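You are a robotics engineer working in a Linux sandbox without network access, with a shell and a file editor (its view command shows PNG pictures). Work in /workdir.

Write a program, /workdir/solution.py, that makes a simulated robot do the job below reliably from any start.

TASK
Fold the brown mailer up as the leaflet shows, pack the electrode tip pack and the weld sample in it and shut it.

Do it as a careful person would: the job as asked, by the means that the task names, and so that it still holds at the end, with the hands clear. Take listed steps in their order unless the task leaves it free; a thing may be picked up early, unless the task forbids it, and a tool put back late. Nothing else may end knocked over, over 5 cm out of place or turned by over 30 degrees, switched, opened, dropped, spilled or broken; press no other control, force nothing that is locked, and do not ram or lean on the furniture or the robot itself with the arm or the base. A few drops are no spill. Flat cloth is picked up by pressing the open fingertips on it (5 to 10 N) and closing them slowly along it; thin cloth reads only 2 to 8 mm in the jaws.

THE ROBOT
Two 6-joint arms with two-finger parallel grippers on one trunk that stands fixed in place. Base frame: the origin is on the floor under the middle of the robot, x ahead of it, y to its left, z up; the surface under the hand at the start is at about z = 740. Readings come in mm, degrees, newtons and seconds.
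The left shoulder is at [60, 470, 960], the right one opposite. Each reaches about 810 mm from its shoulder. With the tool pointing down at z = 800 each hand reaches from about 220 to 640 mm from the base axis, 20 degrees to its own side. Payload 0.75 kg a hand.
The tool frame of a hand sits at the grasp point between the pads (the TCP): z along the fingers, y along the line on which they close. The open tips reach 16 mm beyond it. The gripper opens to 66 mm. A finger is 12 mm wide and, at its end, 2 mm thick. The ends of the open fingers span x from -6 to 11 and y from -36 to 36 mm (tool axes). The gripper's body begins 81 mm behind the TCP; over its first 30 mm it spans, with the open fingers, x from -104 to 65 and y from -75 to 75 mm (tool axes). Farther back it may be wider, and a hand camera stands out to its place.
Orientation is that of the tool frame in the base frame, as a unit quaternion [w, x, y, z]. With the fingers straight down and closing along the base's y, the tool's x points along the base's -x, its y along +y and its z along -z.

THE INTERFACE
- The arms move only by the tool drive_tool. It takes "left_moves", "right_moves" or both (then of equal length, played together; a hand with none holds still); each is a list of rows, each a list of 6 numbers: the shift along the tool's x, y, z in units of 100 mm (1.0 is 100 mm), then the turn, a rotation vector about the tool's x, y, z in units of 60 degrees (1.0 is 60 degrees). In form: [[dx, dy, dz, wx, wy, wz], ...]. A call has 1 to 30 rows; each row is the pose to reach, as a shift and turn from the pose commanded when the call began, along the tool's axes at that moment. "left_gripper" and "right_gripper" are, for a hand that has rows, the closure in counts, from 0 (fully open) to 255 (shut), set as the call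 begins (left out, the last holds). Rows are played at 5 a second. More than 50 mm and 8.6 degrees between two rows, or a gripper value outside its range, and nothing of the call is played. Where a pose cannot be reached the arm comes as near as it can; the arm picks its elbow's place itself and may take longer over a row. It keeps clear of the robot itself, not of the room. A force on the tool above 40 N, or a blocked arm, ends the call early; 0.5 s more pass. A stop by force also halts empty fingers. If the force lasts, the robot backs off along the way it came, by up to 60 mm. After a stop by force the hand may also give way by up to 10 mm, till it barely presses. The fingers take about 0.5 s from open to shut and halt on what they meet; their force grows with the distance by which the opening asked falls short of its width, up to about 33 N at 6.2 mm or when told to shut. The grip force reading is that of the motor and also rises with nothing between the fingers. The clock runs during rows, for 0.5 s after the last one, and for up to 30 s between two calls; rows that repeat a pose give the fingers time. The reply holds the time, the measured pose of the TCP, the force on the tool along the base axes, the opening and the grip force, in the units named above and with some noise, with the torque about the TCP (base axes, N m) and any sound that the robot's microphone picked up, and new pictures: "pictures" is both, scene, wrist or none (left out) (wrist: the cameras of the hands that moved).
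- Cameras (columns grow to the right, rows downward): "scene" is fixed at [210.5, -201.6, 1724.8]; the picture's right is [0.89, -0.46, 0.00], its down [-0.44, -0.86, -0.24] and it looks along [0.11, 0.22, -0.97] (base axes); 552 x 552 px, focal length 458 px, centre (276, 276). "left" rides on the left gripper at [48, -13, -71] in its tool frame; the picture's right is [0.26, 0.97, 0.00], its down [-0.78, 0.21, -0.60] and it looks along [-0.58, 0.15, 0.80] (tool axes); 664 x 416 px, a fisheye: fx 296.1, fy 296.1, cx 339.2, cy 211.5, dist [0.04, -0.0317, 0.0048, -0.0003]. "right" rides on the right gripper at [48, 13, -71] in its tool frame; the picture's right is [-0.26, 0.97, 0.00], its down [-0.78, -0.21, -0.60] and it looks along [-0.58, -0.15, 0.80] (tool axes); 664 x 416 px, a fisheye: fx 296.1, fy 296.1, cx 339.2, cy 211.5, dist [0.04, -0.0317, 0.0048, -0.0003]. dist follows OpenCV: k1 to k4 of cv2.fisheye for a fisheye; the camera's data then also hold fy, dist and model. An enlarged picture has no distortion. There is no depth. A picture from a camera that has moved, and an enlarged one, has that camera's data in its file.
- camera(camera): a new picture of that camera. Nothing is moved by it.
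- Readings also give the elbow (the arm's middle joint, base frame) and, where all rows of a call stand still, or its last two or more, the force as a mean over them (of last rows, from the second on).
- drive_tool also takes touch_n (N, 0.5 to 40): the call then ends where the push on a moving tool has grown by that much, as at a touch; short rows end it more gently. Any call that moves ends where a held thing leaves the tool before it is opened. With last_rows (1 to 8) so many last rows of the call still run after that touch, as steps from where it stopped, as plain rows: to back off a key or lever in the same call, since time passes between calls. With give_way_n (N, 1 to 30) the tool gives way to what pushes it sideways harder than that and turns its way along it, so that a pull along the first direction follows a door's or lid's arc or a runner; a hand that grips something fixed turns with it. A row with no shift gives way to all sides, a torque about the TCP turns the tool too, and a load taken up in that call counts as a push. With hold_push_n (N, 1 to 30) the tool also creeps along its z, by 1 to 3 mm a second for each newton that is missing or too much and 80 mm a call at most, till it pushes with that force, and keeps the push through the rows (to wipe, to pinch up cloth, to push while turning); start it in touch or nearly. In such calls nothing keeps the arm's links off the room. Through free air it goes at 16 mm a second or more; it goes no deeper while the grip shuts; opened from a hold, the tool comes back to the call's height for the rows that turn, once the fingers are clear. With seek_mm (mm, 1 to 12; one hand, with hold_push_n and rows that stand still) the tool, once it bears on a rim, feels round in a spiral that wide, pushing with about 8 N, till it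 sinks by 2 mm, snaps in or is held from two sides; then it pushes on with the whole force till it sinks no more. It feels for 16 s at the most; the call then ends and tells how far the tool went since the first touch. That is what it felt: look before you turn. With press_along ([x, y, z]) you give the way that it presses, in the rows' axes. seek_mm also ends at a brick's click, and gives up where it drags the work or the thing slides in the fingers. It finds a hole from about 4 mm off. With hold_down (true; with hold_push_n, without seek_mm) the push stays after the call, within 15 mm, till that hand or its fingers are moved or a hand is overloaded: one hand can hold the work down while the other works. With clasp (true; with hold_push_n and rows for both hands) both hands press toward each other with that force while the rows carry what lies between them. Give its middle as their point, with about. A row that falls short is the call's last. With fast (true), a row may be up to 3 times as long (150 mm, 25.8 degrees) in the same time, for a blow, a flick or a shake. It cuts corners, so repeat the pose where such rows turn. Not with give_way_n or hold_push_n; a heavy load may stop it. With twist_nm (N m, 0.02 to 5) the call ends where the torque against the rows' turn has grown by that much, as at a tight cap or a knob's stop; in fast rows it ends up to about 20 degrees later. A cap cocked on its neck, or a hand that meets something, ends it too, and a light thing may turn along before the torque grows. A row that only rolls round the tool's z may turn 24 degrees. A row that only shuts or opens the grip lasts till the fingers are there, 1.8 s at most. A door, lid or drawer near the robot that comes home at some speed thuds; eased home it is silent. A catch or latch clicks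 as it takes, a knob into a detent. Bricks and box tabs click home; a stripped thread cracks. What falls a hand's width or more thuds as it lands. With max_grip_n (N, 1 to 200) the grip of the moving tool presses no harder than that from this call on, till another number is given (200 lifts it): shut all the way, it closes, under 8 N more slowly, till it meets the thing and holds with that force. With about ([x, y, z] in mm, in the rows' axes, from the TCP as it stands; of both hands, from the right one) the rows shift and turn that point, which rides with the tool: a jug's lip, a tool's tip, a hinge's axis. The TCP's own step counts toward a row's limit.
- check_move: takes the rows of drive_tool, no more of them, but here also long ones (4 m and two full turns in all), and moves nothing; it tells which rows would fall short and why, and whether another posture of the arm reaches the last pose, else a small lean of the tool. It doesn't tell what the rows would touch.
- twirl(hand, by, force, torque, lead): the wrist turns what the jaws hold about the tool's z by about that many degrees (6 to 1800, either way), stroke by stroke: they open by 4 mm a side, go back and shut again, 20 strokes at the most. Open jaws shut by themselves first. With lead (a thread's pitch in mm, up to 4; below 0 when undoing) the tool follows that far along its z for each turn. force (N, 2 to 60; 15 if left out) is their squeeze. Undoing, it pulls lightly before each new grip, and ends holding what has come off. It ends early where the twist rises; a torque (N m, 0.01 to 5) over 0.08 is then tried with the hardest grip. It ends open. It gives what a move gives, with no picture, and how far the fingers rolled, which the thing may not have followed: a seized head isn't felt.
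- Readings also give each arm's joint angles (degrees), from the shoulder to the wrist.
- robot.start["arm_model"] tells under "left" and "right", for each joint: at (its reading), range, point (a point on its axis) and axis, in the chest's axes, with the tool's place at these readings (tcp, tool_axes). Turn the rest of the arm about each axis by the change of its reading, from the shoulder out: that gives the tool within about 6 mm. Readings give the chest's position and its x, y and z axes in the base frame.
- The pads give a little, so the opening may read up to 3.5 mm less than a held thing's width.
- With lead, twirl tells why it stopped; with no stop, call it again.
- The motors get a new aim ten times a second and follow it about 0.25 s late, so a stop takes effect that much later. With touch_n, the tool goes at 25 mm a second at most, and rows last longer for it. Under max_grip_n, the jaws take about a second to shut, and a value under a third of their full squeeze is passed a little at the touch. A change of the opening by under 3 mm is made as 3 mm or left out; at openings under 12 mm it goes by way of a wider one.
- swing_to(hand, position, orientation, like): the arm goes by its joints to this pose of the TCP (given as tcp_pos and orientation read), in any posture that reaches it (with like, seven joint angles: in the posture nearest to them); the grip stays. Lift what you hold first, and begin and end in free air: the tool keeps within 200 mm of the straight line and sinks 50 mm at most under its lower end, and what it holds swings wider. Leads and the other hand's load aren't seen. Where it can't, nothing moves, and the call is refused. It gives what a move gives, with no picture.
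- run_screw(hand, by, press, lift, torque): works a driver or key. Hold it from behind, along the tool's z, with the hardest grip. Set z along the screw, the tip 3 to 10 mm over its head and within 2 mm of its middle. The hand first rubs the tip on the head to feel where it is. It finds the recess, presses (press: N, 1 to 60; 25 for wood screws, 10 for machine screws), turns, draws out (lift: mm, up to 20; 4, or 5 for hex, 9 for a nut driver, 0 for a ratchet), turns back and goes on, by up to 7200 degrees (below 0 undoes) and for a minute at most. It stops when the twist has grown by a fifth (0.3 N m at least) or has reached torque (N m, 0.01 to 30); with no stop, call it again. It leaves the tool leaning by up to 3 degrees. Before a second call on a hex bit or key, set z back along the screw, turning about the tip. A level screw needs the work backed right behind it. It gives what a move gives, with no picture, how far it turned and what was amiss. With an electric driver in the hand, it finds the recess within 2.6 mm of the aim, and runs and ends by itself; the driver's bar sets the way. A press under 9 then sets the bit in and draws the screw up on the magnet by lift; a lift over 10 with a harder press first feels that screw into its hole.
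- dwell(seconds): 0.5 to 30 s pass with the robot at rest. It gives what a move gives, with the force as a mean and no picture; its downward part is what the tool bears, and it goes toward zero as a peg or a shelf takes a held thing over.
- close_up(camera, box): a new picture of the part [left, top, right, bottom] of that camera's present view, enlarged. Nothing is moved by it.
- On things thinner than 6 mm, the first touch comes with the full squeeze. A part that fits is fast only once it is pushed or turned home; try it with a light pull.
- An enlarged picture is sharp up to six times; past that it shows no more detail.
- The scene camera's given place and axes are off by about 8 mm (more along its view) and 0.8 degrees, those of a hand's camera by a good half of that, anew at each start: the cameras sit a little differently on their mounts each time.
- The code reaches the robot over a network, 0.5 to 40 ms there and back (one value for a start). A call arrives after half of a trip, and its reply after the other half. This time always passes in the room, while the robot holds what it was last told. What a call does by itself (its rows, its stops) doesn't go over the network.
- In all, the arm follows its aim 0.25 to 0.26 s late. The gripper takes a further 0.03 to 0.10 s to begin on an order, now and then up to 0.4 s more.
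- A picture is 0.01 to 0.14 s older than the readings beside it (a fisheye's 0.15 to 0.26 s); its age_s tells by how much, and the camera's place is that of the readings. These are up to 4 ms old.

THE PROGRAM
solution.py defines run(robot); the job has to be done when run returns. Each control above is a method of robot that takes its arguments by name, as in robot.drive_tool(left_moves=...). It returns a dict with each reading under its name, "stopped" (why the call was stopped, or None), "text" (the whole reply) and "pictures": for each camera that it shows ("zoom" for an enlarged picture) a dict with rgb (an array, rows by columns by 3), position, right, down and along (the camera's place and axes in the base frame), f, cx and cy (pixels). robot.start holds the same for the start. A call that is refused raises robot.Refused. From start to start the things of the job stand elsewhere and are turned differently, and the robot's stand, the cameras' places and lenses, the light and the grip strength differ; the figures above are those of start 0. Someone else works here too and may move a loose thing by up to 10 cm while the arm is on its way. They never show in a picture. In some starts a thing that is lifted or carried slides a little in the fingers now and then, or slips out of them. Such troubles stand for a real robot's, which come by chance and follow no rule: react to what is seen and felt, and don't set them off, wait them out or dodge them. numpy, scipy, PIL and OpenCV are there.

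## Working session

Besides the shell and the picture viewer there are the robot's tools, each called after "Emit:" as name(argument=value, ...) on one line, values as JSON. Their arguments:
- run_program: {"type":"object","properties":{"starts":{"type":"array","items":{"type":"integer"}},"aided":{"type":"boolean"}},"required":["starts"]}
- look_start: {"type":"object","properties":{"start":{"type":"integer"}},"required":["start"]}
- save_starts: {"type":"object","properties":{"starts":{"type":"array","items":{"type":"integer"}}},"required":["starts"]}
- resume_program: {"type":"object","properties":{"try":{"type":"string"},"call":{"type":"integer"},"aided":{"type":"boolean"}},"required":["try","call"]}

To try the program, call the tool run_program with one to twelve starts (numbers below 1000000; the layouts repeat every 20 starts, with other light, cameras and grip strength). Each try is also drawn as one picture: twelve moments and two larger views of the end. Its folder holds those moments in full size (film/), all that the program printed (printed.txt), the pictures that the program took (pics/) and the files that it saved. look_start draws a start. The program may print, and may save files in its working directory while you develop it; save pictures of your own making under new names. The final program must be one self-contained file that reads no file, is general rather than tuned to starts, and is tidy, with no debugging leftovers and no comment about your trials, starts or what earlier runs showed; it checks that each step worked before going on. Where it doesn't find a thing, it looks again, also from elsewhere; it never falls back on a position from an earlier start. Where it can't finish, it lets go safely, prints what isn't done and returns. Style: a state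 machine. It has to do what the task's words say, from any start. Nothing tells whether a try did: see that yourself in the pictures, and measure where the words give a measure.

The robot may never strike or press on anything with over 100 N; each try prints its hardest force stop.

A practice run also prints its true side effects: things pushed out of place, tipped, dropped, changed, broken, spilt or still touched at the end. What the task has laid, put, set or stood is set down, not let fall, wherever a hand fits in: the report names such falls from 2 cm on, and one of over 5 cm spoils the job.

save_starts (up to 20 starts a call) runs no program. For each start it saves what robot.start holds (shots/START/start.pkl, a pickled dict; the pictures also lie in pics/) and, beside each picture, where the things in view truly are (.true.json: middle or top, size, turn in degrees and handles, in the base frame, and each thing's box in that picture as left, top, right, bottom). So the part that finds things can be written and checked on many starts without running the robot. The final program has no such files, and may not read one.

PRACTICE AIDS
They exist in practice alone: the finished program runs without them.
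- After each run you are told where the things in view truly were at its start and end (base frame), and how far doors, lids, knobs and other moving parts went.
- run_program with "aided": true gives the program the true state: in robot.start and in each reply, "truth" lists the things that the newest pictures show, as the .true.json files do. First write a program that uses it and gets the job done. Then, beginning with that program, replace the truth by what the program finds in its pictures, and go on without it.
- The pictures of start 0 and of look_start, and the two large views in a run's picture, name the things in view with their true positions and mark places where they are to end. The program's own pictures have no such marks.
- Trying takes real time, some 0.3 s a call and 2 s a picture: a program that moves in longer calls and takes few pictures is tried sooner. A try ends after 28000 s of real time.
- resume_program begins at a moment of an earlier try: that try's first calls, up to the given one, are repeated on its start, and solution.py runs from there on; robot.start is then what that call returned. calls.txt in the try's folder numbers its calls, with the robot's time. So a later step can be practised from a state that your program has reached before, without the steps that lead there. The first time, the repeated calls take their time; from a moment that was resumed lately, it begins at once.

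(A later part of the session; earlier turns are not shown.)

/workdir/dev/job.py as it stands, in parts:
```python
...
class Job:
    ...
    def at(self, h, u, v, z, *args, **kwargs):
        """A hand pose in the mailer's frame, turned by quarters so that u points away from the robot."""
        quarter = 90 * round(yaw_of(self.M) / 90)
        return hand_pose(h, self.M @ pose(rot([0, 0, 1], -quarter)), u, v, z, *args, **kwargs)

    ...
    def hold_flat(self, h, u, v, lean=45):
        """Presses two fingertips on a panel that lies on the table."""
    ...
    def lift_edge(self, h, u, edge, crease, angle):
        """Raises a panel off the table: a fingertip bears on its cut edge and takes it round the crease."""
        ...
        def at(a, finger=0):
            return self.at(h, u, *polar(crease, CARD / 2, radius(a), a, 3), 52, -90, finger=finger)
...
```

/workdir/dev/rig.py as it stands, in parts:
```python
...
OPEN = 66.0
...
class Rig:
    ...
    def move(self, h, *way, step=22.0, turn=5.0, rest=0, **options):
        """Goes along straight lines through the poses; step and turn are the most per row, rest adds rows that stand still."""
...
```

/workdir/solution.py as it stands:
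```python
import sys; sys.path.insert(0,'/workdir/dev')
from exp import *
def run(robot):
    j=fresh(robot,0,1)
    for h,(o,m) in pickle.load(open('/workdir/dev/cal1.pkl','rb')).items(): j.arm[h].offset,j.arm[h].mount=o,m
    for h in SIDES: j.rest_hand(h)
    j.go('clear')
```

```bash
cd /workdir; cat dev/rig.py dev/job.py
```

```text
from model import *

# ---------------------------------------------------------------- arms

SIDES = {'left': 1, 'right': -1}
TIP = 16.0
OPEN = 66.0
TABLE = 740.0


class Trouble(Exception):
    """A step did not do what it should."""


class Arm:
    """One arm: its calibrated kinematics and the command that its soft joints follow."""

    STIFFNESS = np.array([2.5, 4.6, 4.2, 0.7, 2.0, 0.3])
    SAG = np.array([0, 1.2, 0.42, 0, 0.1, 0])
    PLAY = np.array([0.2, 1.12, 0.6, 0.35, 0.28, 0.35])
    REVERSAL = np.array([0.06, 0.1, 0.1, 0.3, 0.3, 0.3])
    WRISTS = [(q4, q5, q6) for q4, q5 in ((0, 60), (90, 40), (-90, 40), (0, -40), (90, -40), (-90, -40))
              for q6 in (-130, 0, 130)]

    def __init__(self, start, side):
        self.side, self.kin = side, Kin(start, side)
        self.offset = np.zeros(6)
        self.mount = np.eye(4)
        self.sag, self.play = self.SAG.copy(), self.PLAY.copy()
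        self.push = np.zeros(3)
        self.update(start)
        self.resume()

    def update(self, reply):
        self.read = read_pose(reply, self.side)
        self.q, _ = self.kin.ik(self.read, np.array(reply[self.side + '_joint angles'])[Kin.USED])
        self.opening = reply[self.side + '_opening']
        self.force = np.array(reply.get(self.side + '_mean force', reply[self.side + '_wrist_force']))

    def resume(self):
        """Takes the measured pose for the commanded one, as the robot does after a stop."""
        self.cmd, self.goal_q = self.read, self.q.copy()
        self.drift, self.load = np.zeros(6), np.zeros(3)

    @property
    def T(self):
        return self.kin.fk(self.q + self.offset)

    @property
    def goal(self):
        return self.kin.fk(self.goal_q + self.offset)

    def solve(self, T, seed):
        q, err = self.kin.ik(T, seed + self.offset)
        return q - self.offset, err

    def track(self, poses, q):
        """The joint goals for poses that follow each other closely, or None if the arm cannot keep to them."""
        out = []
        for T in poses:
            new, err = self.solve(T, q)
            if err > 1 or np.abs(new - q).max() > 30:
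                return None
            out.append(q := new)
        return out

    def posture(self, way):
        """The posture at the start of a way from which all of it stays clear of joint limits and of the straight wrist."""
        poses = [T for A, B in zip(way, way[1:]) for T in between(A, B, count(A, B, 40, 8))]
        tried, ranked = [], []
        for wrist in self.WRISTS:
            q, err = self.solve(way[0], np.r_[50, 30, 90, wrist])
            if err > 0.5 or any(np.abs(q - other).max() < 5 for other in tried):
                continue
            tried.append(q)
            rest = self.track(poses, q)
            if rest is not None:
                Q = np.array([q] + rest)
                room = min((Q - self.kin.range[:, 0]).min(), (self.kin.range[:, 1] - Q).min(), np.abs(Q[:, 4]).min() - 9)
                if room > 2:
                    ranked.append((np.abs(q - self.goal_q)[3:].max() / 40 + 3 * (q[4] < 0) - min(room, 14), q))
        if not ranked:
            raise Trouble(f'the {self.side} hand cannot follow the way from {way[0][:3, 3].round()}')
        return min(ranked, key=lambda entry: entry[0])[1]

    def commands(self, goals):
        """The poses to command so that sagging, sticky joints reach these goals and press with the wanted push."""
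        out, last = [], self.q
        for q in goals:
            self.drift = np.clip(self.drift + (q - last) / self.REVERSAL, -1, 1)
            self.load = self.load + np.clip(self.push - self.load, -5, 5)
            wind = np.degrees(self.kin.jac(q)[1][:3]).T @ self.load / 1000 / self.STIFFNESS
            out.append(self.kin.fk(q - self.sag + self.play * self.drift + wind))
            last = q
        return out


class Rig:
    """The robot's controls, in terms of true poses of its hands."""

    def __init__(self, robot):
        self.robot = robot
        self.arm = {h: Arm(robot.start, h) for h in SIDES}
        self.heard = []

    def call(self, name, **args):
        try:
            reply = getattr(self.robot, name)(**args)
        except self.robot.Refused as refusal:
            raise Trouble(f'{name} was refused: {refusal}') from None
        if 'left_tcp_pos' in reply:
            for arm in self.arm.values():
                arm.update(reply)
        self.heard += [line for line in reply['text'].split('\n') if 'sound' in line]
        return reply

    def swing(self, h, q):
        """Takes a free hand to a posture by its joints."""
        arm = self.arm[h]
        aim_q = q - arm.sag
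        T = arm.kin.fk(aim_q)
        reply = self.call('swing_to', hand=h, position=T[:3, 3].tolist(), like=np.insert(aim_q, 2, 0).tolist(),
                          orientation=Rot.from_matrix(T[:3, :3]).as_quat(scalar_first=True).tolist())
        arm.resume()
        if reply['stopped']:
            raise Trouble(f'the {h} arm was stopped: {reply["stopped"]}')
        arm.cmd, arm.goal_q = T, q

    def play(self, h, goals, grip=None, pictures='none', **options):
        """Plays joint goals, one a row."""
        arm = self.arm[h]
        if grip is not None:
            options[h + '_gripper'] = int(np.clip(round(255 * (1 - grip / OPEN)), 0, 255))
        for i in range(0, len(goals), 30):
            part = goals[i:i + 30]
            poses = arm.commands(part)
            steps = [inv(arm.cmd) @ T for T in poses]
            options[h + '_moves'] = [np.r_[D[:3, 3] / 100, rotvec(D[:3, :3]) / 60].tolist() for D in steps]
            reply = self.call('drive_tool', pictures=pictures if i + 30 >= len(goals) else 'none', **options)
            arm.cmd, arm.goal_q = poses[-1], part[-1]
            if reply['stopped'] or 'out of reach' in reply['text']:
                arm.resume()
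                told = [line for line in reply['text'].split('\n') if 'stopped' in line or 'reach' in line]
                raise Trouble('a move was cut short: ' + ' '.join(told))
        return reply

    def move(self, h, *way, step=22.0, turn=5.0, rest=0, **options):
        """Goes along straight lines through the poses; step and turn are the most per row, rest adds rows that stand still."""
        arm = self.arm[h]
        way = [arm.goal, *way]
        goals = arm.track([T for A, B in zip(way, way[1:]) for T in between(A, B, count(A, B, step, turn))], arm.goal_q)
        if goals is None:
            raise Trouble(f'the {h} hand cannot reach {way[-1][:3, 3].round()}')
        goals = goals or [arm.goal_q]
        return self.play(h, goals + goals[-1:] * rest, **options)

    def press(self, h, newtons):
        """Makes a hand press down where it stands, or with 0 stop pressing."""
        arm = self.arm[h]
        arm.push = np.array([0, 0, -newtons], float)
        self.move(h, rest=int(np.abs(arm.push - arm.load).max() / 5))

    def view(self, camera, box=None):
        if box is None:
            return View(self.call('camera', camera=camera)['pictures'][camera])
        return View(self.call('close_up', camera=camera, box=[int(b) for b in box])['pictures']['zoom'])


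def count(A, B, step, turn):
    return max(1, int(np.ceil(max(np.array(gap(A, B)) / [step, turn]) - 1e-3)))


def between(A, B, n):
    return [blend(A, B, i / n) for i in range(1, n + 1)]


def hand_pose(h, frame, u, v, z, lean=0, roll=0, turn=0, back=0, finger=0):
    """A pose of a hand in a frame on the table; the two hands mirror each other.

    The middle between the fingertips is u ahead, v to the hand's own side and z up. The hand leans outward by lean and
    toward the robot by back, and turn swings it about the upright. At roll 0 its camera is outside and it closes along u.
    With finger, the point that far outward along the closing line is placed instead of the middle.
    """
    k = SIDES[h]
    R = (rot([0, 0, 1], k * turn) @ rot([0, 1, 0], -back) @ rot([1, 0, 0], -k * lean)
         @ aim([0, 0, -1], [k, 0, 0]) @ rot([0, 0, 1], k * roll))
    outward = R[:, 1] * np.sign(k * R[1, 1] - R[2, 1])
    return frame @ pose(R, np.array([u, k * v, z]) - TIP * R[:, 2] - finger * outward)
from rig import *

# ---------------------------------------------------------------- the job

BENCH = pose(None, [0, 0, TABLE])
OTHER = {'left': 'right', 'right': 'left'}
WORK_X = 380.0


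def yaw_of(T):
    return np.degrees(np.arctan2(T[1, 0], T[0, 0]))


def wrap(angle, period=360):
    return (angle + period / 2) % period - period / 2


def flat(x, y, yaw, z=TABLE):
    return pose(rot([0, 0, 1], yaw), [x, y, z])


def raised(T, by):
    return pose(None, [0, 0, by]) @ T


def polar(v, z, r, angle, behind=0.0):
    """The point at r from a crease (v, z) on a flap that is folded by angle from pointing outward, and behind its middle plane."""
    a = np.radians(angle)
    return v + r * np.cos(a) + behind * np.sin(a), z + r * np.sin(a) - behind * np.cos(a)


def ramp(x, *knots):
    return float(np.interp(x, knots[0::2], knots[1::2]))


class Job:
    def __init__(self, robot):
        self.rig = Rig(robot)
        self.arm = self.rig.arm
        self.M = None
        self.shape = {}

    # ------------------------------------------------------------ moves

    def at(self, h, u, v, z, *args, **kwargs):
        """A hand pose in the mailer's frame, turned by quarters so that u points away from the robot."""
        quarter = 90 * round(yaw_of(self.M) / 90)
        return hand_pose(h, self.M @ pose(rot([0, 0, 1], -quarter)), u, v, z, *args, **kwargs)

    def begin(self, h, *way):
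        """Brings a free hand to the start of a way, in a posture that suits all of it."""
        self.rig.swing(h, self.arm[h].posture(way))

    def hold_flat(self, h, u, v, lean=45):
        """Presses two fingertips on a panel that lies on the table."""
        at = lambda out, z: self.at(h, u, v + out, z, lean)
        self.exit[h] = [at(0, 30), at(60, 120)]
        self.begin(h, at(60, 120), at(0, 16))
        self.rig.move(h, at(0, 16), grip=25)
        self.rig.move(h, at(0, 6), step=4)
        self.rig.press(h, 20)

    def let_go(self, h):
        self.rig.press(h, 0)
        self.rig.move(h, *self.exit[h])

    def lift_edge(self, h, u, edge, crease, angle):
        """Raises a panel off the table: a fingertip bears on its cut edge and takes it round the crease."""
        at = lambda v, z: self.at(h, u, v, z, 5, -90, finger=OPEN / 2)
        reach = edge - crease
        arc = [at(*polar(crease, -1.5, reach - 9 + a / 25, a)) for a in range(0, angle + 1, 5)]
        v, z = polar(crease, 0, reach + 14, angle)
        above, away = at(edge + 5, 110), [at(v, z), at(edge + 30, 110)]
        self.begin(h, above, arc[0], arc[-1], *away)
        self.rig.move(h, at(edge + 5, 10), grip=OPEN)
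        self.rig.move(h, at(edge + 5, -1.5), step=3)
        self.rig.move(h, arc[0], step=2.5, rest=1)
        self.rig.move(h, *arc[1:], step=3)
        self.rig.move(h, *away)

    def scoop(self, h, u, edge, under):
        """The poses that slide the lower open finger in under a raised edge."""
        at = lambda v, z: self.at(h, u, v, z, 52, -90, finger=OPEN / 2)
        return [at(edge + 60, 110), at(edge + 8, 20), at(edge + 4, 4), at(edge - under, 4)]

    def overbend(self, h, u, crease, reach, radius, limit):
        """Folds a wall far beyond upright, so that it stands upright when let go."""
        def at(a, finger=0):
            return self.at(h, u, *polar(crease, CARD / 2, radius(a), a, 3), 52, -90, finger=finger)
        entry = self.scoop(h, u, crease + reach, reach - radius(0))
        rise = [at(a, OPEN / 2) for a in range(15, 51, 5)]
        over = [at(a) for a in range(50, limit + 1, 5)]
        back = over[::-1] + [self.at(h, u, crease + reach + 40, 110, 52, -90)]
        self.begin(h, *entry, rise[-1], over[-1])
        self.rig.move(h, *entry[1:3], grip=OPEN)
        self.rig.move(h, entry[3], *rise, step=10)
        self.rig.move(h, over[0], grip=0, step=11)
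        self.rig.move(h, *over[1:], step=12, rest=3)
        self.check('over')
        self.rig.move(h, *back[1:], step=14)

    def drag(self, goal):
        """Slides the flat blank to a goal under two fingertips that press on it."""
        options = []
        for h, k in SIDES.items():
            for spot in ((0, 0), (0, 75), (0, 150), (-45, 0), (45, 0)):
                for roll in range(0, 360, 45):
                    grasp = hand_pose('left', pose(None, [*spot, 0]), 0, 0, CARD, roll=roll)
                    A, B = self.M @ grasp, goal @ grasp
                    far = max(np.hypot(*(T[:2, 3] - [60, 470 * k])) for T in (A, B))
                    near = min(T[0, 3] - 118 * max(T[0, 0], 0.6) for T in between(A, B, 6) + [A])
                    options.append((max(far - 500, 0) + max(260 - near, 0) * 2 + np.hypot(spot[0], spot[1] - 35) / 4, h, grasp))
        for _, h, grasp in sorted(options, key=lambda option: option[0])[:24]:
            A, B = self.M @ grasp, goal @ grasp
            try:
                self.begin(h, raised(A, 110), A, B, raised(B, 110))
            except Trouble:
                continue
            self.rig.move(h, raised(A, 12), grip=OPEN)
            self.rig.move(h, A, step=4)
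            self.rig.press(h, 10)
            self.rig.move(h, B, step=12, turn=4, rest=2)
            self.rig.press(h, 0)
            self.rig.move(h, raised(B, 110))
            return h
        raise Trouble('no hand reaches the blank')

    def rest_hand(self, h):
        self.begin(h, hand_pose(h, BENCH, 350, 330, 150, roll=-90))

    def grasp_way(self, h, item, roll):
        return hand_pose('left', item, 0, 0, 3, roll=roll)

    def park(self, h, name):
        item = self.items[name]
        goal = flat(400, SIDES[h] * 350, 90)
        goal = flat(*goal[:2, 3], yaw_of(item) + wrap(90 - yaw_of(item), 180))
        for roll in (90, -90):
            grasp = hand_pose('left', np.eye(4), 0, 0, 4, roll=roll)
            A, B = item @ grasp, goal @ grasp
            try:
                self.begin(h, raised(A, 100), A, B, raised(B, 100))
                break
            except Trouble:
                pass
        self.rig.move(h, raised(A, 25), grip=OPEN)
        self.rig.move(h, A, step=8)
        self.rig.move(h, grip=0, max_grip_n=20, rest=5)
        print(name, self.arm[h].opening)
        self.rig.move(h, raised(A, 10), raised(B, 10), B, step=14)
        self.rig.move(h, grip=OPEN, max_grip_n=200, rest=2)
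        self.rig.move(h, raised(B, 100))

    # ------------------------------------------------------------ states

    def clear(self):
        self.exit = {}
        self.locate()
        self.park('left', 'weld sample')
        self.park('right', 'electrode tip pack')
        return 'turn_sideways'

    def turn_sideways(self):
        self.locate()
        self.lid_hand = 'left' if abs(wrap(yaw_of(self.M))) <= 95 else 'right'
        k = SIDES[self.lid_hand]
        self.rest_hand(self.drag(flat(WORK_X - 10, -60 * k, 90 - 90 * k)))
        return 'raise_tuck'

    def raise_tuck(self):
        h = self.lid_hand
        self.locate()
        self.hold_flat(OTHER[h], 0, 0)
        self.locate()
        self.lift_edge(h, 0, 245.2, 194.1, 55)
        self.let_go(OTHER[h])
        self.rest_hand(OTHER[h])
        return 'raise_front'

    def raise_front(self):
        h = OTHER[self.lid_hand]
        self.locate()
        self.hold_flat(OTHER[h], 25, 38)
        self.locate()
        self.lift_edge(h, 28, 104.3, 46.5, 65)
        self.check('edge')
        self.overbend(h, 28, 46.5, 52, lambda a: 40, 155)
        self.let_go(OTHER[h])
        return 'raise_back'

    def raise_back(self):
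        h = self.lid_hand
        self.locate()
        self.hold_flat(OTHER[h], 175, 22)
        self.locate()
        self.overbend(h, 0, 46.5, 196, lambda a: ramp(a, 0, 178, 50, 160, 120, 90, 150, 70), 155)
        self.let_go(OTHER[h])
        return 'turn_front'
```

```bash
cd /workdir; cat dev/exp.py dev/dry.py dev/after.py dev/vis0.py
```

```text
"""Development harness: checkpoints, truth, contact sheets."""
from job import *
import pickle,os,glob,cv2
np.set_printoptions(precision=1,suppress=True,linewidth=200)
class Count:
    def __init__(s,robot,n): s._r=robot; s.n=n; s.start=robot.start; s.Refused=robot.Refused; s.truth=None; s.t=0
    def __getattr__(s,k):
        f=getattr(s._r,k)
        def g(**a):
            s.n+=1; r=f(**a); s.truth=r.get('truth') or s.truth; s.t=r.get('time',s.t); s.reply=r; return r
        return g
PICS=[]
def sheet():
    rows=[[]]
    for im in PICS[-15:]:
        if sum(i.shape[1] for i in rows[-1])+im.shape[1]>1750: rows.append([])
        rows[-1].append(im)
    rows=[np.hstack(r) for r in rows]; W=max(r.shape[1] for r in rows)
    cv2.imwrite('/workdir/view/a.png',np.vstack([np.pad(r,((0,0),(0,W-r.shape[1]),(0,0))) for r in rows]))
SHORT={'front wall':'front','back wall':'back','tuck flap':'tuck','lid':'lid'}
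for s,t in (('left','L'),('right','R')):
    for a,b in (('front ear','fear'),('back ear','bear'),('lid wing','wing'),('outer wall','outer'),('wall top','top'),('inner wall','inner')): SHORT[f'{s} {a}']=b+t
def angles_of(tr): return {SHORT[t['name'][13:]]:t['now'] for t in tr or [] if 'now' in t}
def mailer_of(tr):
    m=[t for t in tr or [] if t['name']=='brown mailer']
    if not m: return None
    m=m[0]; c=np.array(m['centre']); yaw=m['yaw']; num=den=0; A=angles_of(tr)
    for t in tr:
        n=SHORT.get(t['name'][13:])
        if n and abs(m['tilt'])<1:
            F=panel_frames(A)
            if n[:-1] in('outer','top','inner') and all(abs(A.get(p+n[-1],99))<60 for p in ('outer',)) or n in('lid','tuck') and abs(A.get('back',99))<20:
                a={'L':180,'R':0}.get(n[-1],90); v=(np.array(t['centre'])-c)[:2]; w=v@v
                num+=w*wrap(np.degrees(np.arctan2(v[1],v[0]))-a-yaw); den+=w
    return flat(c[0],c[1],yaw+(np.clip(num/den,-.5,.5) if den else 0))
class Dev(Job):
    SEE=()
    def snap(self,tag,cam='scene',size=190,at=(0,10,50)):
        rb=self.rig.robot
        if cam=='scene':
            v=View(rb.start['pictures']['scene']) if not hasattr(self,'scene') else self.scene
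            p=apply(self.M,at); u=v.project(p); r=size*v.f[0]/np.linalg.norm(p-v.T[:3,3]); H,W=v.rgb.shape[:2]
            u=np.clip(u,r,[W-r,H-r]); v=self.rig.view('scene',[u[0]-r,u[1]-r,u[0]+r,u[1]+r])
        else: v=self.rig.view(cam)
        A=angles_of(rb.truth); m=[t for t in rb.truth or [] if t['name']=='brown mailer']
        print(f'[{rb.n} {rb.t:.0f}s] {tag}',*(f"{t['centre']} {t['yaw']:.0f} t{t['tilt']}" for t in m),*(f'{n}={a:.0f}' for n,a in sorted(A.items()) if abs(a)>1.5),*self.rig.heard); self.rig.heard=[]
        im=(255*(v.rgb[...,::-1]/255.)**.75).astype(np.uint8); im=cv2.resize(im,(int(im.shape[1]*350/im.shape[0]),350),interpolation=cv2.INTER_AREA)
        cv2.putText(im,tag,(5,18),0,.6,(0,255,255),2); PICS.append(im); sheet()
    def check(self,tag,**k): self.snap(tag,**k)
    def locate(self):
        rb=self.rig.robot
        for cam in ('scene','left','right'):
            self.rig.view(cam); M=mailer_of(rb.truth)
            if not hasattr(self,'items'): self.items={}
            for t in rb.truth:
                if t['name'] in('weld sample','electrode tip pack'): self.items[t['name']]=flat(*t['centre'][:2],t['yaw'])
            if M is not None: self.M=M; self.shape.update(angles_of(rb.truth)); return
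    def save(self,state):
        rb=self.rig.robot; self.rig.robot=None; self.state=state; self.n=rb.n
        pickle.dump(self,open(f'{state}.pkl','wb')); self.rig.robot=rb; print('SAVED',state,'call',rb.n)
    def go(self,state,stop=None):
        while state!=stop and state and hasattr(self,state):
            new=getattr(self,state)(); self.snap('after '+state); state=new; self.save(state)
def load(robot,run,state):
    j=pickle.load(open(glob.glob(f'/workdir/runs/{run:03d}_*/{state}.pkl')[0],'rb')); j.rig.robot=Count(robot,j.n); return j
def fresh(robot,n=0,start=None):
    j=Dev(Count(robot,n))
    if start is not None: j.scene=View(pickle.load(open(f'/workdir/shots/{start}/start.pkl','rb'))['pictures']['scene'])
    return j
"""Runs solution.py against ideal arms without physics and reports reach and clearances: python3 dry.py [start]"""
import sys,pickle,runpy,os,json,inspect
sys.path.insert(0,'/workdir/dev')
from exp import *
import exp
from scipy.spatial import cKDTree
n=int(sys.argv[1]) if len(sys.argv)>1 else 1
def box(x,y,d,s=9):
    g=[np.linspace(a,b,max(2,int(abs(b-a)/s)+1)) for a,b in (x,y,d)]; P=np.stack(np.meshgrid(*g,indexing='ij'),-1)
    m=np.ones(P.shape[:3],bool); m[1:-1,1:-1,1:-1]=0; return P[m]
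def hand(h,op):
    k=SIDES[h]; F=[]
    for d in range(0,90,6):
        for x in np.linspace(ramp(d,0,-6,50,-24,66,-30,75,-22),ramp(d,0,6,50,14,66,24,75,16),5):
            for y in (ramp(d,0,0,68,6.5),ramp(d,0,2.5,50,23,70,26)): F+=[(x,op/2+y,d),(x,-op/2-y,d)]
    d4=np.array([(-118+a*.9+b*.42,y,137+a*.42-b*.9) for a in np.linspace(0,45,6) for b in np.linspace(0,28,4) for y in np.linspace(-24,24,5)])
    parts={'finger':np.array(F),'rail':np.r_[box((-24,16),(-76,76),(89,116)),box((16,28),(-76,76),(106,116))],'cam':np.r_[box((44,62),(-13*k-10,-13*k+10),(87,111)),box((16,44),(-13*k-4,-13*k+4),(98,106))],
           'd405':np.r_[d4,box((-70,-39),(-12,12),(128,150))],'wrist':np.r_[box((-39,8),(-18,18),(116,150)),box((-42,25),(-32,32),(150,235),14)]}
    return {n:np.c_[P[:,:2],TIP-P[:,2]] for n,P in parts.items()}
def panel_points():
    out={}
    for n,(_,_,_,poly) in PANELS.items():
        c=np.array(poly,'f4'); lo,hi=c.min(0),c.max(0)
        G=[(x,y) for x in np.linspace(lo[0],hi[0],int((hi[0]-lo[0])/3)+2) for y in np.linspace(lo[1],hi[1],int((hi[1]-lo[1])/3)+2) if cv2.pointPolygonTest(c,(float(x),float(y)),True)>-.5]
        out[n]=cKDTree(np.c_[G,np.full(len(G),CARD/2)])
    return out
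PP=panel_points()
class Mock:
    class Refused(Exception): pass
    def __init__(s):
        s.start=pickle.load(open(f'/workdir/shots/{n}/start.pkl','rb')); s.start['truth']=json.load(open(f'/workdir/shots/{n}/pics/000_scene.true.json'))['things']
        s.t=0; s.op={h:66 for h in SIDES}; s.want={}
    def rep(s):
        r=dict(s.start); r['pictures']=dict(r['pictures'],zoom=r['pictures']['scene']); r['time']=s.t; r['text']=''
        for h in SIDES:
            a=J.arm[h]; q=s.want.get(h,a.q); T=a.kin.fk(q)
            r[h+'_tcp_pos']=T[:3,3].tolist(); r[h+'_orientation']=Rot.from_matrix(T[:3,:3]).as_quat(scalar_first=True).tolist(); r[h+'_joint angles']=np.insert(q,2,0).tolist(); r[h+'_opening']=s.op[h]
        return r
    def drive_tool(s,**k):
        for h in SIDES:
            if h+'_moves' in k:
                Ts=[np.eye(4)]+[pose(from_rotvec(np.array(r[3:])*60),np.array(r[:3])*100) for r in k[h+'_moves']]
                for A,B in zip(Ts,Ts[1:]):
                    d,a=gap(A,B)
                    if d>50 or a>8.6: print('! ROW TOO LONG',where(),h,d,a)
                n_=len(Ts)
                if h+'_gripper' in k: s.op[h]=66*(1-k[h+'_gripper']/255)
                clearance(h,s.goals,s.op[h])
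        s.t+=n_*.2+.3
        return s.rep()
    def swing_to(s,hand,like,**k):
        a=J.arm[hand]; q=np.array(like)[Kin.USED]+a.sag; s.t+=1+np.abs(q-a.q).max()/60
        clearance(hand,list(np.linspace(a.q,q,int(np.abs(q-a.q).max()/6)+2)),s.op[hand],'~'); s.want[hand]=q; return s.rep()
    def camera(s,**k): return s.rep()
    close_up=camera
    def dwell(s,seconds): s.t+=seconds; return s.rep()
def where():
    st=[f.function for f in inspect.stack(0) if f.filename.endswith(('job.py','solution.py')) and f.function not in('<lambda>','run','begin')]
    return '/'.join(st[::-1][:2])
LOG={}
def clearance(h,goals,op,mark=''):
    a=J.arm[h]; w=where()+' '+h[0]; L=LOG.setdefault(w,{}); o=OTHER[h]
    other=cKDTree(apply(J.arm[o].goal,np.vstack(list(hand(o,m.op[o]).values()))))
    FR={n:inv(J.M@T) for n,T in panel_frames(J.shape).items() if abs(T[2,2])<.98} if J.M is not None else {}
    def note(k,d,lim):
        if d<lim: L[mark+k]=min(L.get(mark+k,99),d)
    for q in goals:
        T=a.kin.fk(q+a.offset); note('J5',abs(q[4]),16 if not mark else -1)
        for p,P in hand(h,op).items():
            P=apply(T,P)
            if p!='finger' or mark: note(p+'-table',P[:,2].min()-740,25 if mark else 18)
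            note(p+'-plate',np.linalg.norm(np.c_[np.maximum(P[:,0]-195,0),np.maximum(abs(P[:,2]-895)-17,0)],axis=1).min(),30)
            note('hands',other.query(P,distance_upper_bound=50)[0].min(),40)
            for nm,F in FR.items():
                if p!='finger' or mark or nm[:4] in('wing','lid','tuck'): note(p+'-'+nm,PP[nm].query(apply(F,P),distance_upper_bound=20)[0].min(),12)
m=Mock(); J=None
oc=Arm.commands
def cm(self,qs): m.want[self.side]=qs[-1]; m.goals=qs; return oc(self,qs)
Arm.commands=cm
AFTER={'turn_sideways':{},'raise_tuck':{'tuck':22},'raise_front':{'front':85},'raise_back':{'back':82},'turn_front':{}}
exec(open('/workdir/dev/after.py').read())
og=Dev.go
def go(self,state,stop=None):
    global J; J=self
    for h in SIDES: m.op[h]=self.arm[h].opening
    while state!=stop and state and hasattr(self,state):
        t=m.t; new=getattr(self,state)(); self.shape.update(AFTER.get(state,{})); print(f'! {state} {m.t-t:.0f}s'); state=new
Dev.go=go
ol=Dev.locate
def loc(self):
    if self.M is None: ol(self)
Dev.locate=loc; Dev.snap=lambda *a,**k:None; Dev.save=lambda *a:None
od=Job.drag
def dg(self,goal): r=od(self,goal); self.M=goal; return r
Job.drag=dg
oi=Rig.call
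def call(self,name,**k):
    global J
    if J is None:
        J=[f.frame.f_locals['self'] for f in inspect.stack(0) if isinstance(f.frame.f_locals.get('self'),Job)][0]
    return oi(self,name,**k)
Rig.call=call
os.makedirs('/tmp/dry',exist_ok=True); os.chdir('/tmp/dry')
import io,contextlib
buf=io.StringIO()
try:
    with contextlib.redirect_stdout(buf): runpy.run_path('/workdir/solution.py')['run'](m)
finally:
    print(' '.join(l for l in buf.getvalue().split('\n') if l.startswith('!')))
    for w,L in LOG.items():
        if L: print(w+':',*(f'{k}={d:.0f}' for k,d in L.items()))

from model import *
import cv2
from scipy.optimize import least_squares
from scipy.ndimage import map_coordinates
def outline(step=2.5):
    s=8; img=np.zeros((400*s,440*s),np.uint8)
    for n,(_,_,_,poly) in PANELS.items():
        cv2.fillPoly(img,[np.round((np.array(poly)+[220,120])*s).astype(np.int32)],255)
    pts=[];nrm=[]
    for n,(_,_,_,poly) in PANELS.items():
        poly=np.array(poly,float)
        for a,b in zip(poly,np.roll(poly,-1,0)):
            L=np.linalg.norm(b-a)
            if L<3: continue
            m=np.array([(b-a)[1],-(b-a)[0]])/L
            if m@((a+b)/2-poly.mean(0))<0: m=-m
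            k=max(1,int(L/step))
            for t in (np.arange(k)+.5)/k:
                p=a+t*(b-a)
                if all(img[tuple(np.round((p+m*d+[220,120])*s).astype(int)[::-1])]==0 for d in (1,3,5,7)): pts.append(p); nrm.append(m)
    return np.array(pts),np.array(nrm)
OP,ON=outline()
def chroma(rgb):
    f=cv2.GaussianBlur(rgb.astype('f4'),(0,0),.7)
    return f[...,0]-f[...,2], f.sum(-1)/3
def fit_flat(v,M,ranges=(40,25,15,8,5,3,3),draw=None):
    # returns camera pose
    rb,lum=chroma(v.rgb); T=v.T.copy()
    for R_ in ranges:
        C=apply(inv(M),T[:3,3])
        facing=((C[:2]-OP)*ON).sum(1)>0
        P=apply(M,np.c_[OP,np.full(len(OP),CARD)]); P2=apply(M,np.c_[OP+ON*.5,np.full(len(OP),CARD)])
        tang=apply(M,np.c_[OP+ON[:,::-1]*[1,-1]*.5,np.full(len(OP),CARD)])
        u=v.project(P,T); t=v.project(tang,T)-u; t/=np.linalg.norm(t,axis=1)[:,None]; n=t[:,::-1]*[1,-1]; n*=np.sign(((v.project(P2,T)-u)*n).sum(1))[:,None]
        s=np.arange(-R_-6,R_+6.1,.5); S=u[:,None]+n[:,None]*s[None,:,None]
        prof=map_coordinates(rb,[S[...,1],S[...,0]],order=1,cval=0); L=map_coordinates(lum,[S[...,1],S[...,0]],order=1,cval=0)
        ch=prof/(L+8)
        ins=ch[:,4:-20]; outs=ch[:,22:-2]
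        g=(prof[:,10:-14]-prof[:,14:-10])*(ins>.2)*(outs<-.15)
        j=g.argmax(1); ok=g.max(1)>8
        jj=np.clip(j,1,g.shape[1]-2); G=prof[:,10:-14]-prof[:,14:-10]; ar=np.arange(len(j)); a_,b_,c_=G[ar,jj-1],G[ar,jj],G[ar,jj+1]
        d=s[12:-12][j]+.5*np.clip(.5*(a_-c_)/(a_-2*b_+c_-1e-6),-.5,.5)
        tgt=(u+n*d[:,None])[ok]; n_=n[ok]; P_=P[ok]
        def mk(x): return T@pose(from_rotvec(x[:3]),x[3:])
        def res(x): return np.r_[((v.project(P_,mk(x))-tgt)*n_).sum(1),x*.02*R_]
        o=least_squares(res,np.zeros(6),loss='cauchy',f_scale=max(.7,R_/5)); T=mk(o.x)
    rr=res(o.x)[:-6]
    if draw is not None:
        im=v.rgb[...,::-1].copy()
        for p in v.project(P): cv2.circle(im,tuple(np.clip(np.round(p),-9999,9999).astype(int).tolist()),0,(0,0,255),-1)
        for p in v.project(P,T): cv2.circle(im,tuple(np.clip(np.round(p),-9999,9999).astype(int).tolist()),0,(0,255,0),-1)
        draw.append(im)
    return T,ok.sum(),np.median(np.abs(rr))
```

```bash
cd /workdir; python3 - <<'E'
import re
p='dev/dry.py'; s=open(p).read()
s=s.replace("np.maximum(P[:,0]-195,0),np.maximum(abs(P[:,2]-895)-17,0)","np.maximum(P[:,0]-185,0),np.maximum(P[:,2]-825,0)")
open(p,'w').write(s)
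p='dev/job.py'; s=open(p).read()
s=s.replace("at = lambda v, z: self.at(h, u, v, z, 5, -90, finger=OPEN / 2)\n        reach","at = lambda v, z: self.at(h, u, v, z, 8, -90, finger=23)\n        reach")
s=s.replace("self.rig.move(h, at(edge + 5, 10), grip=OPEN)","self.rig.move(h, at(edge + 5, 10), grip=46)")
s=s.replace("self.lift_edge(h, 28, 104.3, 46.5, 65)","self.lift_edge(h, 28, 104.3, 46.5, 55)")
s=s.replace("def hold_flat(self, h, u, v, lean=45)","def hold_flat(self, h, u, v, lean=50)")
s=s.replace("        print(name, self.arm[h].opening)\n","")
open(p,'w').write(s)
E
cd dev; python3 dry.py 1; cat /workdir/old/exp.py | sed -n '/def calibrate/,/^def [a-z]*(/p' | head -50; ls /workdir/view /workdir/pics | head -40
```

```text
! clear 26s ! turn_sideways 17s ! raise_tuck 29s ! raise_front 43s ! raise_back 34s
raise_tuck/hold_flat r: cam-table=14
raise_tuck/let_go r: cam-table=14
raise_front/hold_flat l: cam-table=14
raise_front/overbend r: rail-table=16
raise_front/let_go l: cam-table=14
raise_back/hold_flat r: cam-table=14
raise_back/overbend l: finger-tuck=1
raise_back/let_go r: cam-table=14
def calibrate(g,M):
    home={h:best_joints(g.arm[h],hand_pose([330,k*330,930],0,90)) for h,k in SIDES.items()}
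    for h in SIDES: g.swing(h,home[h])
    for h,k in SIDES.items():
        a=g.arm[h]; D=[]
        for (x,y,z,hd,pi,ro) in [(0,40,110,0,90,0),(30,60,80,-80,60,20),(0,30,70,-20,65,70),(10,50,100,-90,70,-100),(20,100,80,-120,65,-60)]:
            T=hand_pose(M[:3,3]+[x,k*y,z],k*hd,pi,k*ro)
            r=g.joints(**{h:best_joints(a,T)},hold=1,pictures='wrist')
            v=View(r['pictures'][h]); C,n,e=fit_flat(v,M); D.append((a.q.copy(),inv(a.read)@v.T,C)); print(h,n,round(e,2),a.q,a.T[:3,3]-a.goal[:3,3])
        mount=D[0][1]
        def res(x):
            out=[]
            for q,_,C in D:
                A=a.kin.fk(q+x[:6])@pose(from_rotvec(x[6:9]),x[9:12]); B=C@inv(mount)
                out+=list(A[:3,3]-B[:3,3])+list(3*rotvec(A[:3,:3]@B[:3,:3].T))
            return np.r_[out,x/np.r_[[3]*6,[.4]*3,[3]*3]*.5]
        o=least_squares(res,np.zeros(12)); print(h,o.x,res(o.x)[:-12].std())
        a.offset=o.x[:6]; a.mount=pose(from_rotvec(o.x[6:9]),o.x[9:12])@mount
        g.joints(**{h:home[h]})
def logq(g,h):
/workdir/pics:

/workdir/view:
a.png
b.png
leaf.png
maps.png
rect.png
sc0.png
sc12.png
sc18.png
sc6.png
```

View /workdir/view/leaf.png

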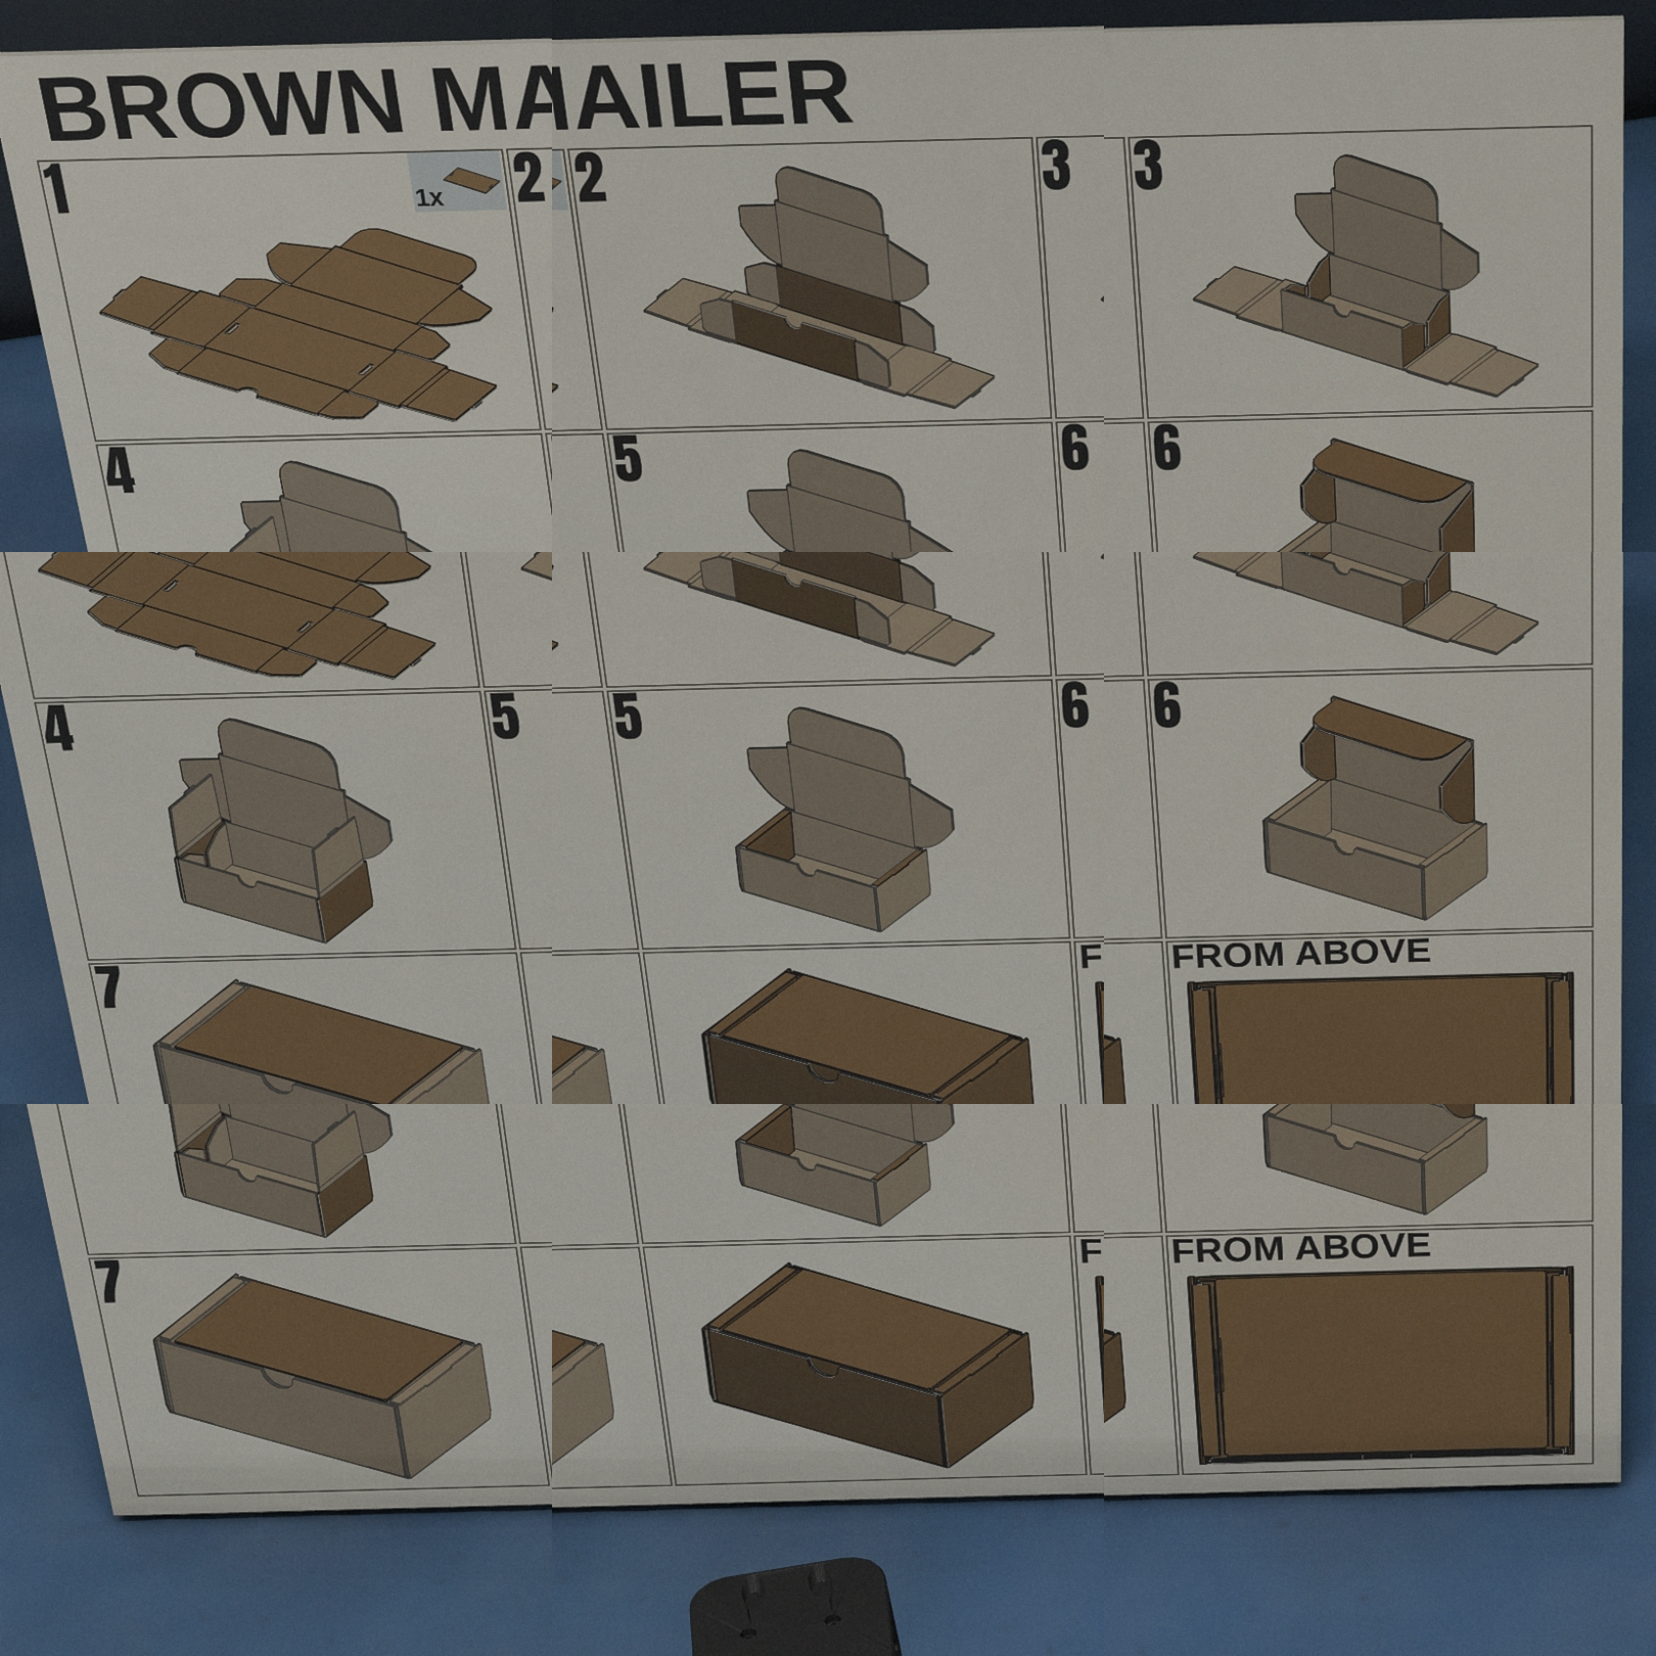

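Emit:
run_program(starts=[1], aided=true)

```text
start 1: the program ran to its end; ended at 152 s after 85 calls; force stops 0; side effects: none; picture: runs/015_start1/film.png
truly, at the start (base frame, mm): brown mailer middle [335.0, -42.0, 741.0], turned -93.0 degrees; electrode tip pack middle [312.0, -290.0, 748.0], turned -22.0 degrees; brown mailer inside top [339.0, -42.0, 743.0], turned -93.0 degrees; weld sample middle [484.0, 195.0, 748.0], turned 118.0 degrees; brown mailer right back ear middle [404.0, -145.0, 741.0], turned to 0.0 degrees (shut 90.0, open 0.0); brown mailer right inner wall middle [327.0, -218.0, 741.0], turned to -0.0 degrees (shut 90.0, open 0.0); brown mailer right wall top middle [328.0, -187.0, 741.0], turned to -0.0 degrees (shut 90.0, open 0.0); brown mailer right lid wing middle [480.0, -142.0, 741.0], turned to 0.0 degrees (shut 90.0, open 0.0); brown mailer right outer wall middle [330.0, -154.0, 741.0], turned to -0.0 degrees (shut 90.0, open 0.0); brown mailer back wall middle [411.0, -45.0, 741.0], turned to -0.0 degrees (shut 90.0, open 0.0); brown mailer lid middle [484.0, -49.0, 741.0], turned to -0.0 degrees (shut 90.0, open 0.0); brown mailer right front ear middle [257.0, -138.0, 741.0], turned to -0.0 degrees (shut 90.0, open 0.0); brown mailer tuck flap middle [554.0, -52.0, 741.0], turned to -0.0 degrees (shut 90.0, open 0.0); brown mailer left front ear middle [266.0, 61.0, 741.0], turned to -0.0 degrees (shut 90.0, open 0.0); brown mailer left outer wall middle [340.0, 71.0, 741.0], turned to -0.0 degrees (shut 90.0, open 0.0); brown mailer left wall top middle [342.0, 103.0, 741.0], turned to -0.0 degrees (shut 90.0, open 0.0)
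truly, at the end (base frame, mm): brown mailer middle [360.0, -26.0, 742.0], turned -85.0 degrees; electrode tip pack middle [285.0, -347.0, 748.0], turned -22.0 degrees; brown mailer inside top [364.0, -26.0, 743.0], turned -85.0 degrees; weld sample middle [399.0, 348.0, 748.0], turned 90.0 degrees; brown mailer right lid wing middle [516.0, -107.0, 742.0], turned to 0.1 degrees (shut 90.0, open 0.0); brown mailer lid middle [509.0, -14.0, 742.0], turned to -0.0 degrees (shut 90.0, open 0.0); brown mailer right back ear middle [441.0, -120.0, 742.0], turned to 0.1 degrees (shut 90.0, open 0.0); brown mailer tuck flap middle [579.0, -9.0, 742.0], turned to 0.1 degrees (shut 90.0, open 0.0); brown mailer left inner wall middle [346.0, 150.0, 742.0], turned to -0.0 degrees (shut 90.0, open 0.0); brown mailer back wall middle [435.0, -20.0, 742.0], turned to 0.0 degrees (shut 90.0, open 0.0); brown mailer left wall top middle [348.0, 118.0, 742.0], turned to -0.0 degrees (shut 90.0, open 0.0); brown mailer right outer wall middle [369.0, -138.0, 742.0], turned to 0.0 degrees (shut 90.0, open 0.0); brown mailer left outer wall middle [351.0, 86.0, 742.0], turned to 0.2 degrees (shut 90.0, open 0.0); brown mailer right wall top middle [371.0, -170.0, 742.0], turned to 0.1 degrees (shut 90.0, open 0.0); brown mailer left lid wing middle [501.0, 78.0, 742.0], turned to 0.2 degrees (shut 90.0, open 0.0); brown mailer right inner wall middle [374.0, -202.0, 742.0], turned to -0.0 degrees (shut 90.0, open 0.0)
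truly, parts that move: brown mailer right back ear turns from 90 (shut) to 0 (open) degrees: 0 at the start, 0 to 0.1 on the way, 0.1 at the end; brown mailer right inner wall turns from 90 (shut) to 0 (open) degrees: -0 at the start, -0 to -0 on the way, -0 at the end; brown mailer right wall top turns from 90 (shut) to 0 (open) degrees: -0 at the start, -0 to 0.1 on the way, 0.1 at the end; brown mailer right lid wing turns from 90 (shut) to 0 (open) degrees: 0 at the start, 0 to 0.1 on the way, 0.1 at the end; brown mailer right outer wall turns from 90 (shut) to 0 (open) degrees: -0 at the start, -0 to -0 on the way, 0 at the end; brown mailer back wall turns from 90 (shut) to 0 (open) degrees: -0 at the start, -0 to 0.1 on the way, 0 at the end; brown mailer lid turns from 90 (shut) to 0 (open) degrees: -0 at the start, -0 to -0 on the way, -0 at the end; brown mailer right front ear turns from 90 (shut) to 0 (open) degrees: -0 at the start, -0 to -0 on the way, 0 at the end
[18 30s] after clear [335.0, -42.0, 741.0] -93 t0
SAVED turn_sideways call 18
[28 46s] after turn_sideways [360.0, -26.0, 742.0] -85 t0
SAVED raise_tuck call 28
[44 74s] after raise_tuck [360.0, -26.0, 742.0] -85 t0
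SAVED raise_front call 44
[57 94s] edge [360.0, -26.0, 741.0] -85 t0
[63 107s] over [360.0, -26.0, 741.0] -85 t0
[67 117s] after raise_front [360.0, -26.0, 742.0] -85 t0
SAVED raise_back call 67
[80 141s] over [360.0, -26.0, 742.0] -85 t0
[85 152s] after raise_back [360.0, -26.0, 742.0] -85 t0
SAVED turn_front call 85
```

View /workdir/runs/015_start1/film.png

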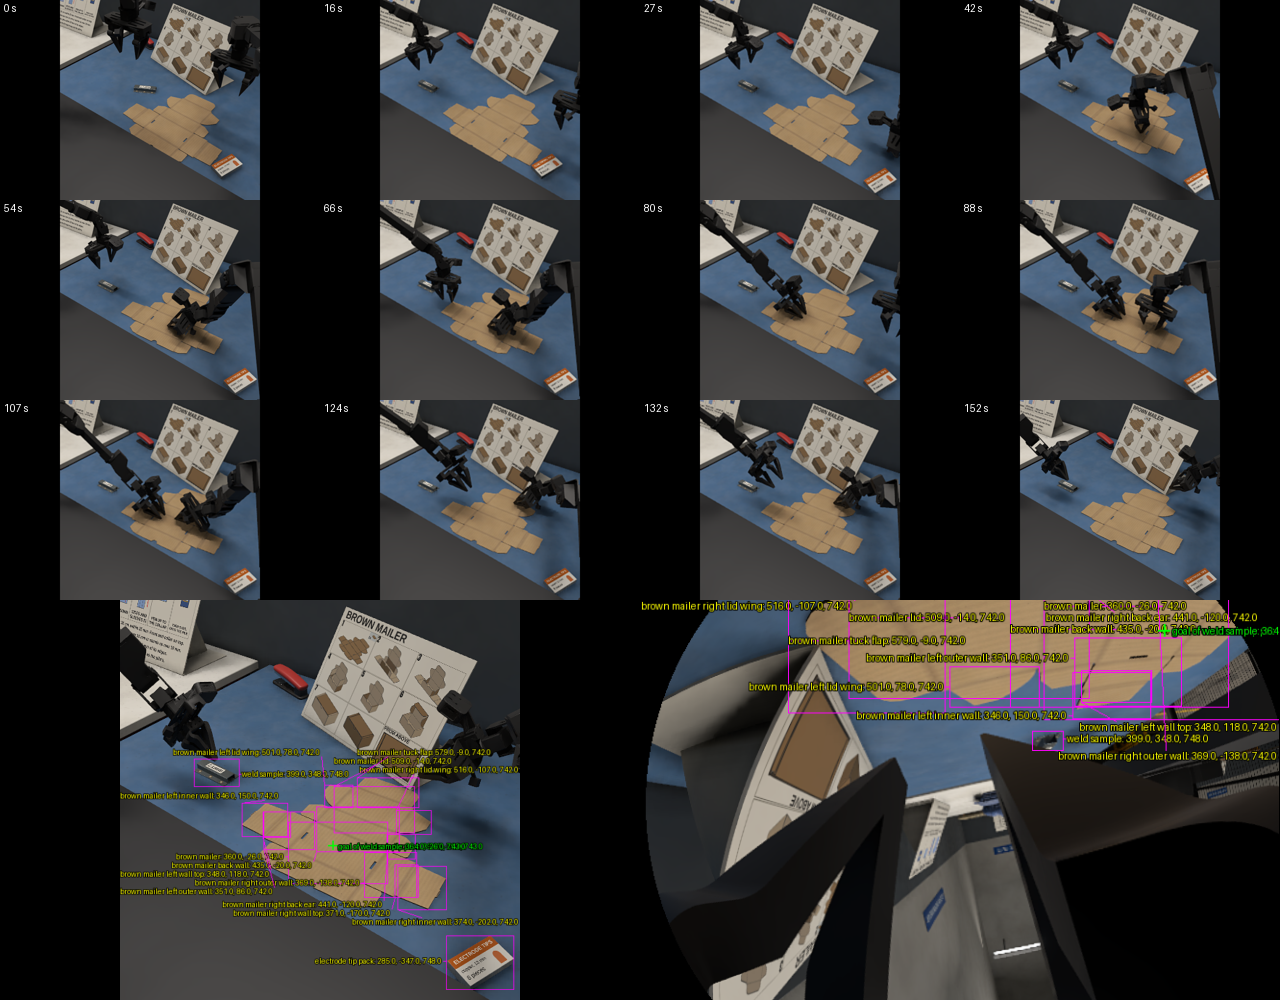

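```bash
cd /workdir/runs/015_start1; ls . film; sed -n 1,30p calls.txt | cut -c1-220
```

```text
.:
calls.txt
film
film.png
pics
printed.txt
raise_back.pkl
raise_front.pkl
raise_tuck.pkl
solution.py
turn_front.pkl
turn_sideways.pkl

film:
00_0s.png
01_16s.png
02_27s.png
03_42s.png
04_54s.png
05_66s.png
06_80s.png
07_88s.png
08_107s.png
09_124s.png
10_132s.png
11_152s.png
1 2.0 s swing_to
2 3.6 s swing_to
3 3.6 s camera
4 5.4 s swing_to
5 6.7 s drive_tool
6 8.1 s drive_tool
7 9.8 s drive_tool
8 13.4 s drive_tool
9 14.5 s drive_tool
10 16.1 s drive_tool
11 18.9 s swing_to
12 20.2 s drive_tool
13 21.6 s drive_tool
14 23.3 s drive_tool
15 27.1 s drive_tool
16 28.2 s drive_tool
17 29.8 s drive_tool
18 29.9 s close_up
19 29.9 s camera
20 31.9 s swing_to
21 33.5 s drive_tool
22 34.6 s drive_tool
23 35.8 s drive_tool
24 41.5 s drive_tool
25 42.7 s drive_tool
26 44.2 s drive_tool
27 46.5 s swing_to
28 46.5 s close_up
29 46.5 s camera
30 49.2 s swing_to
```

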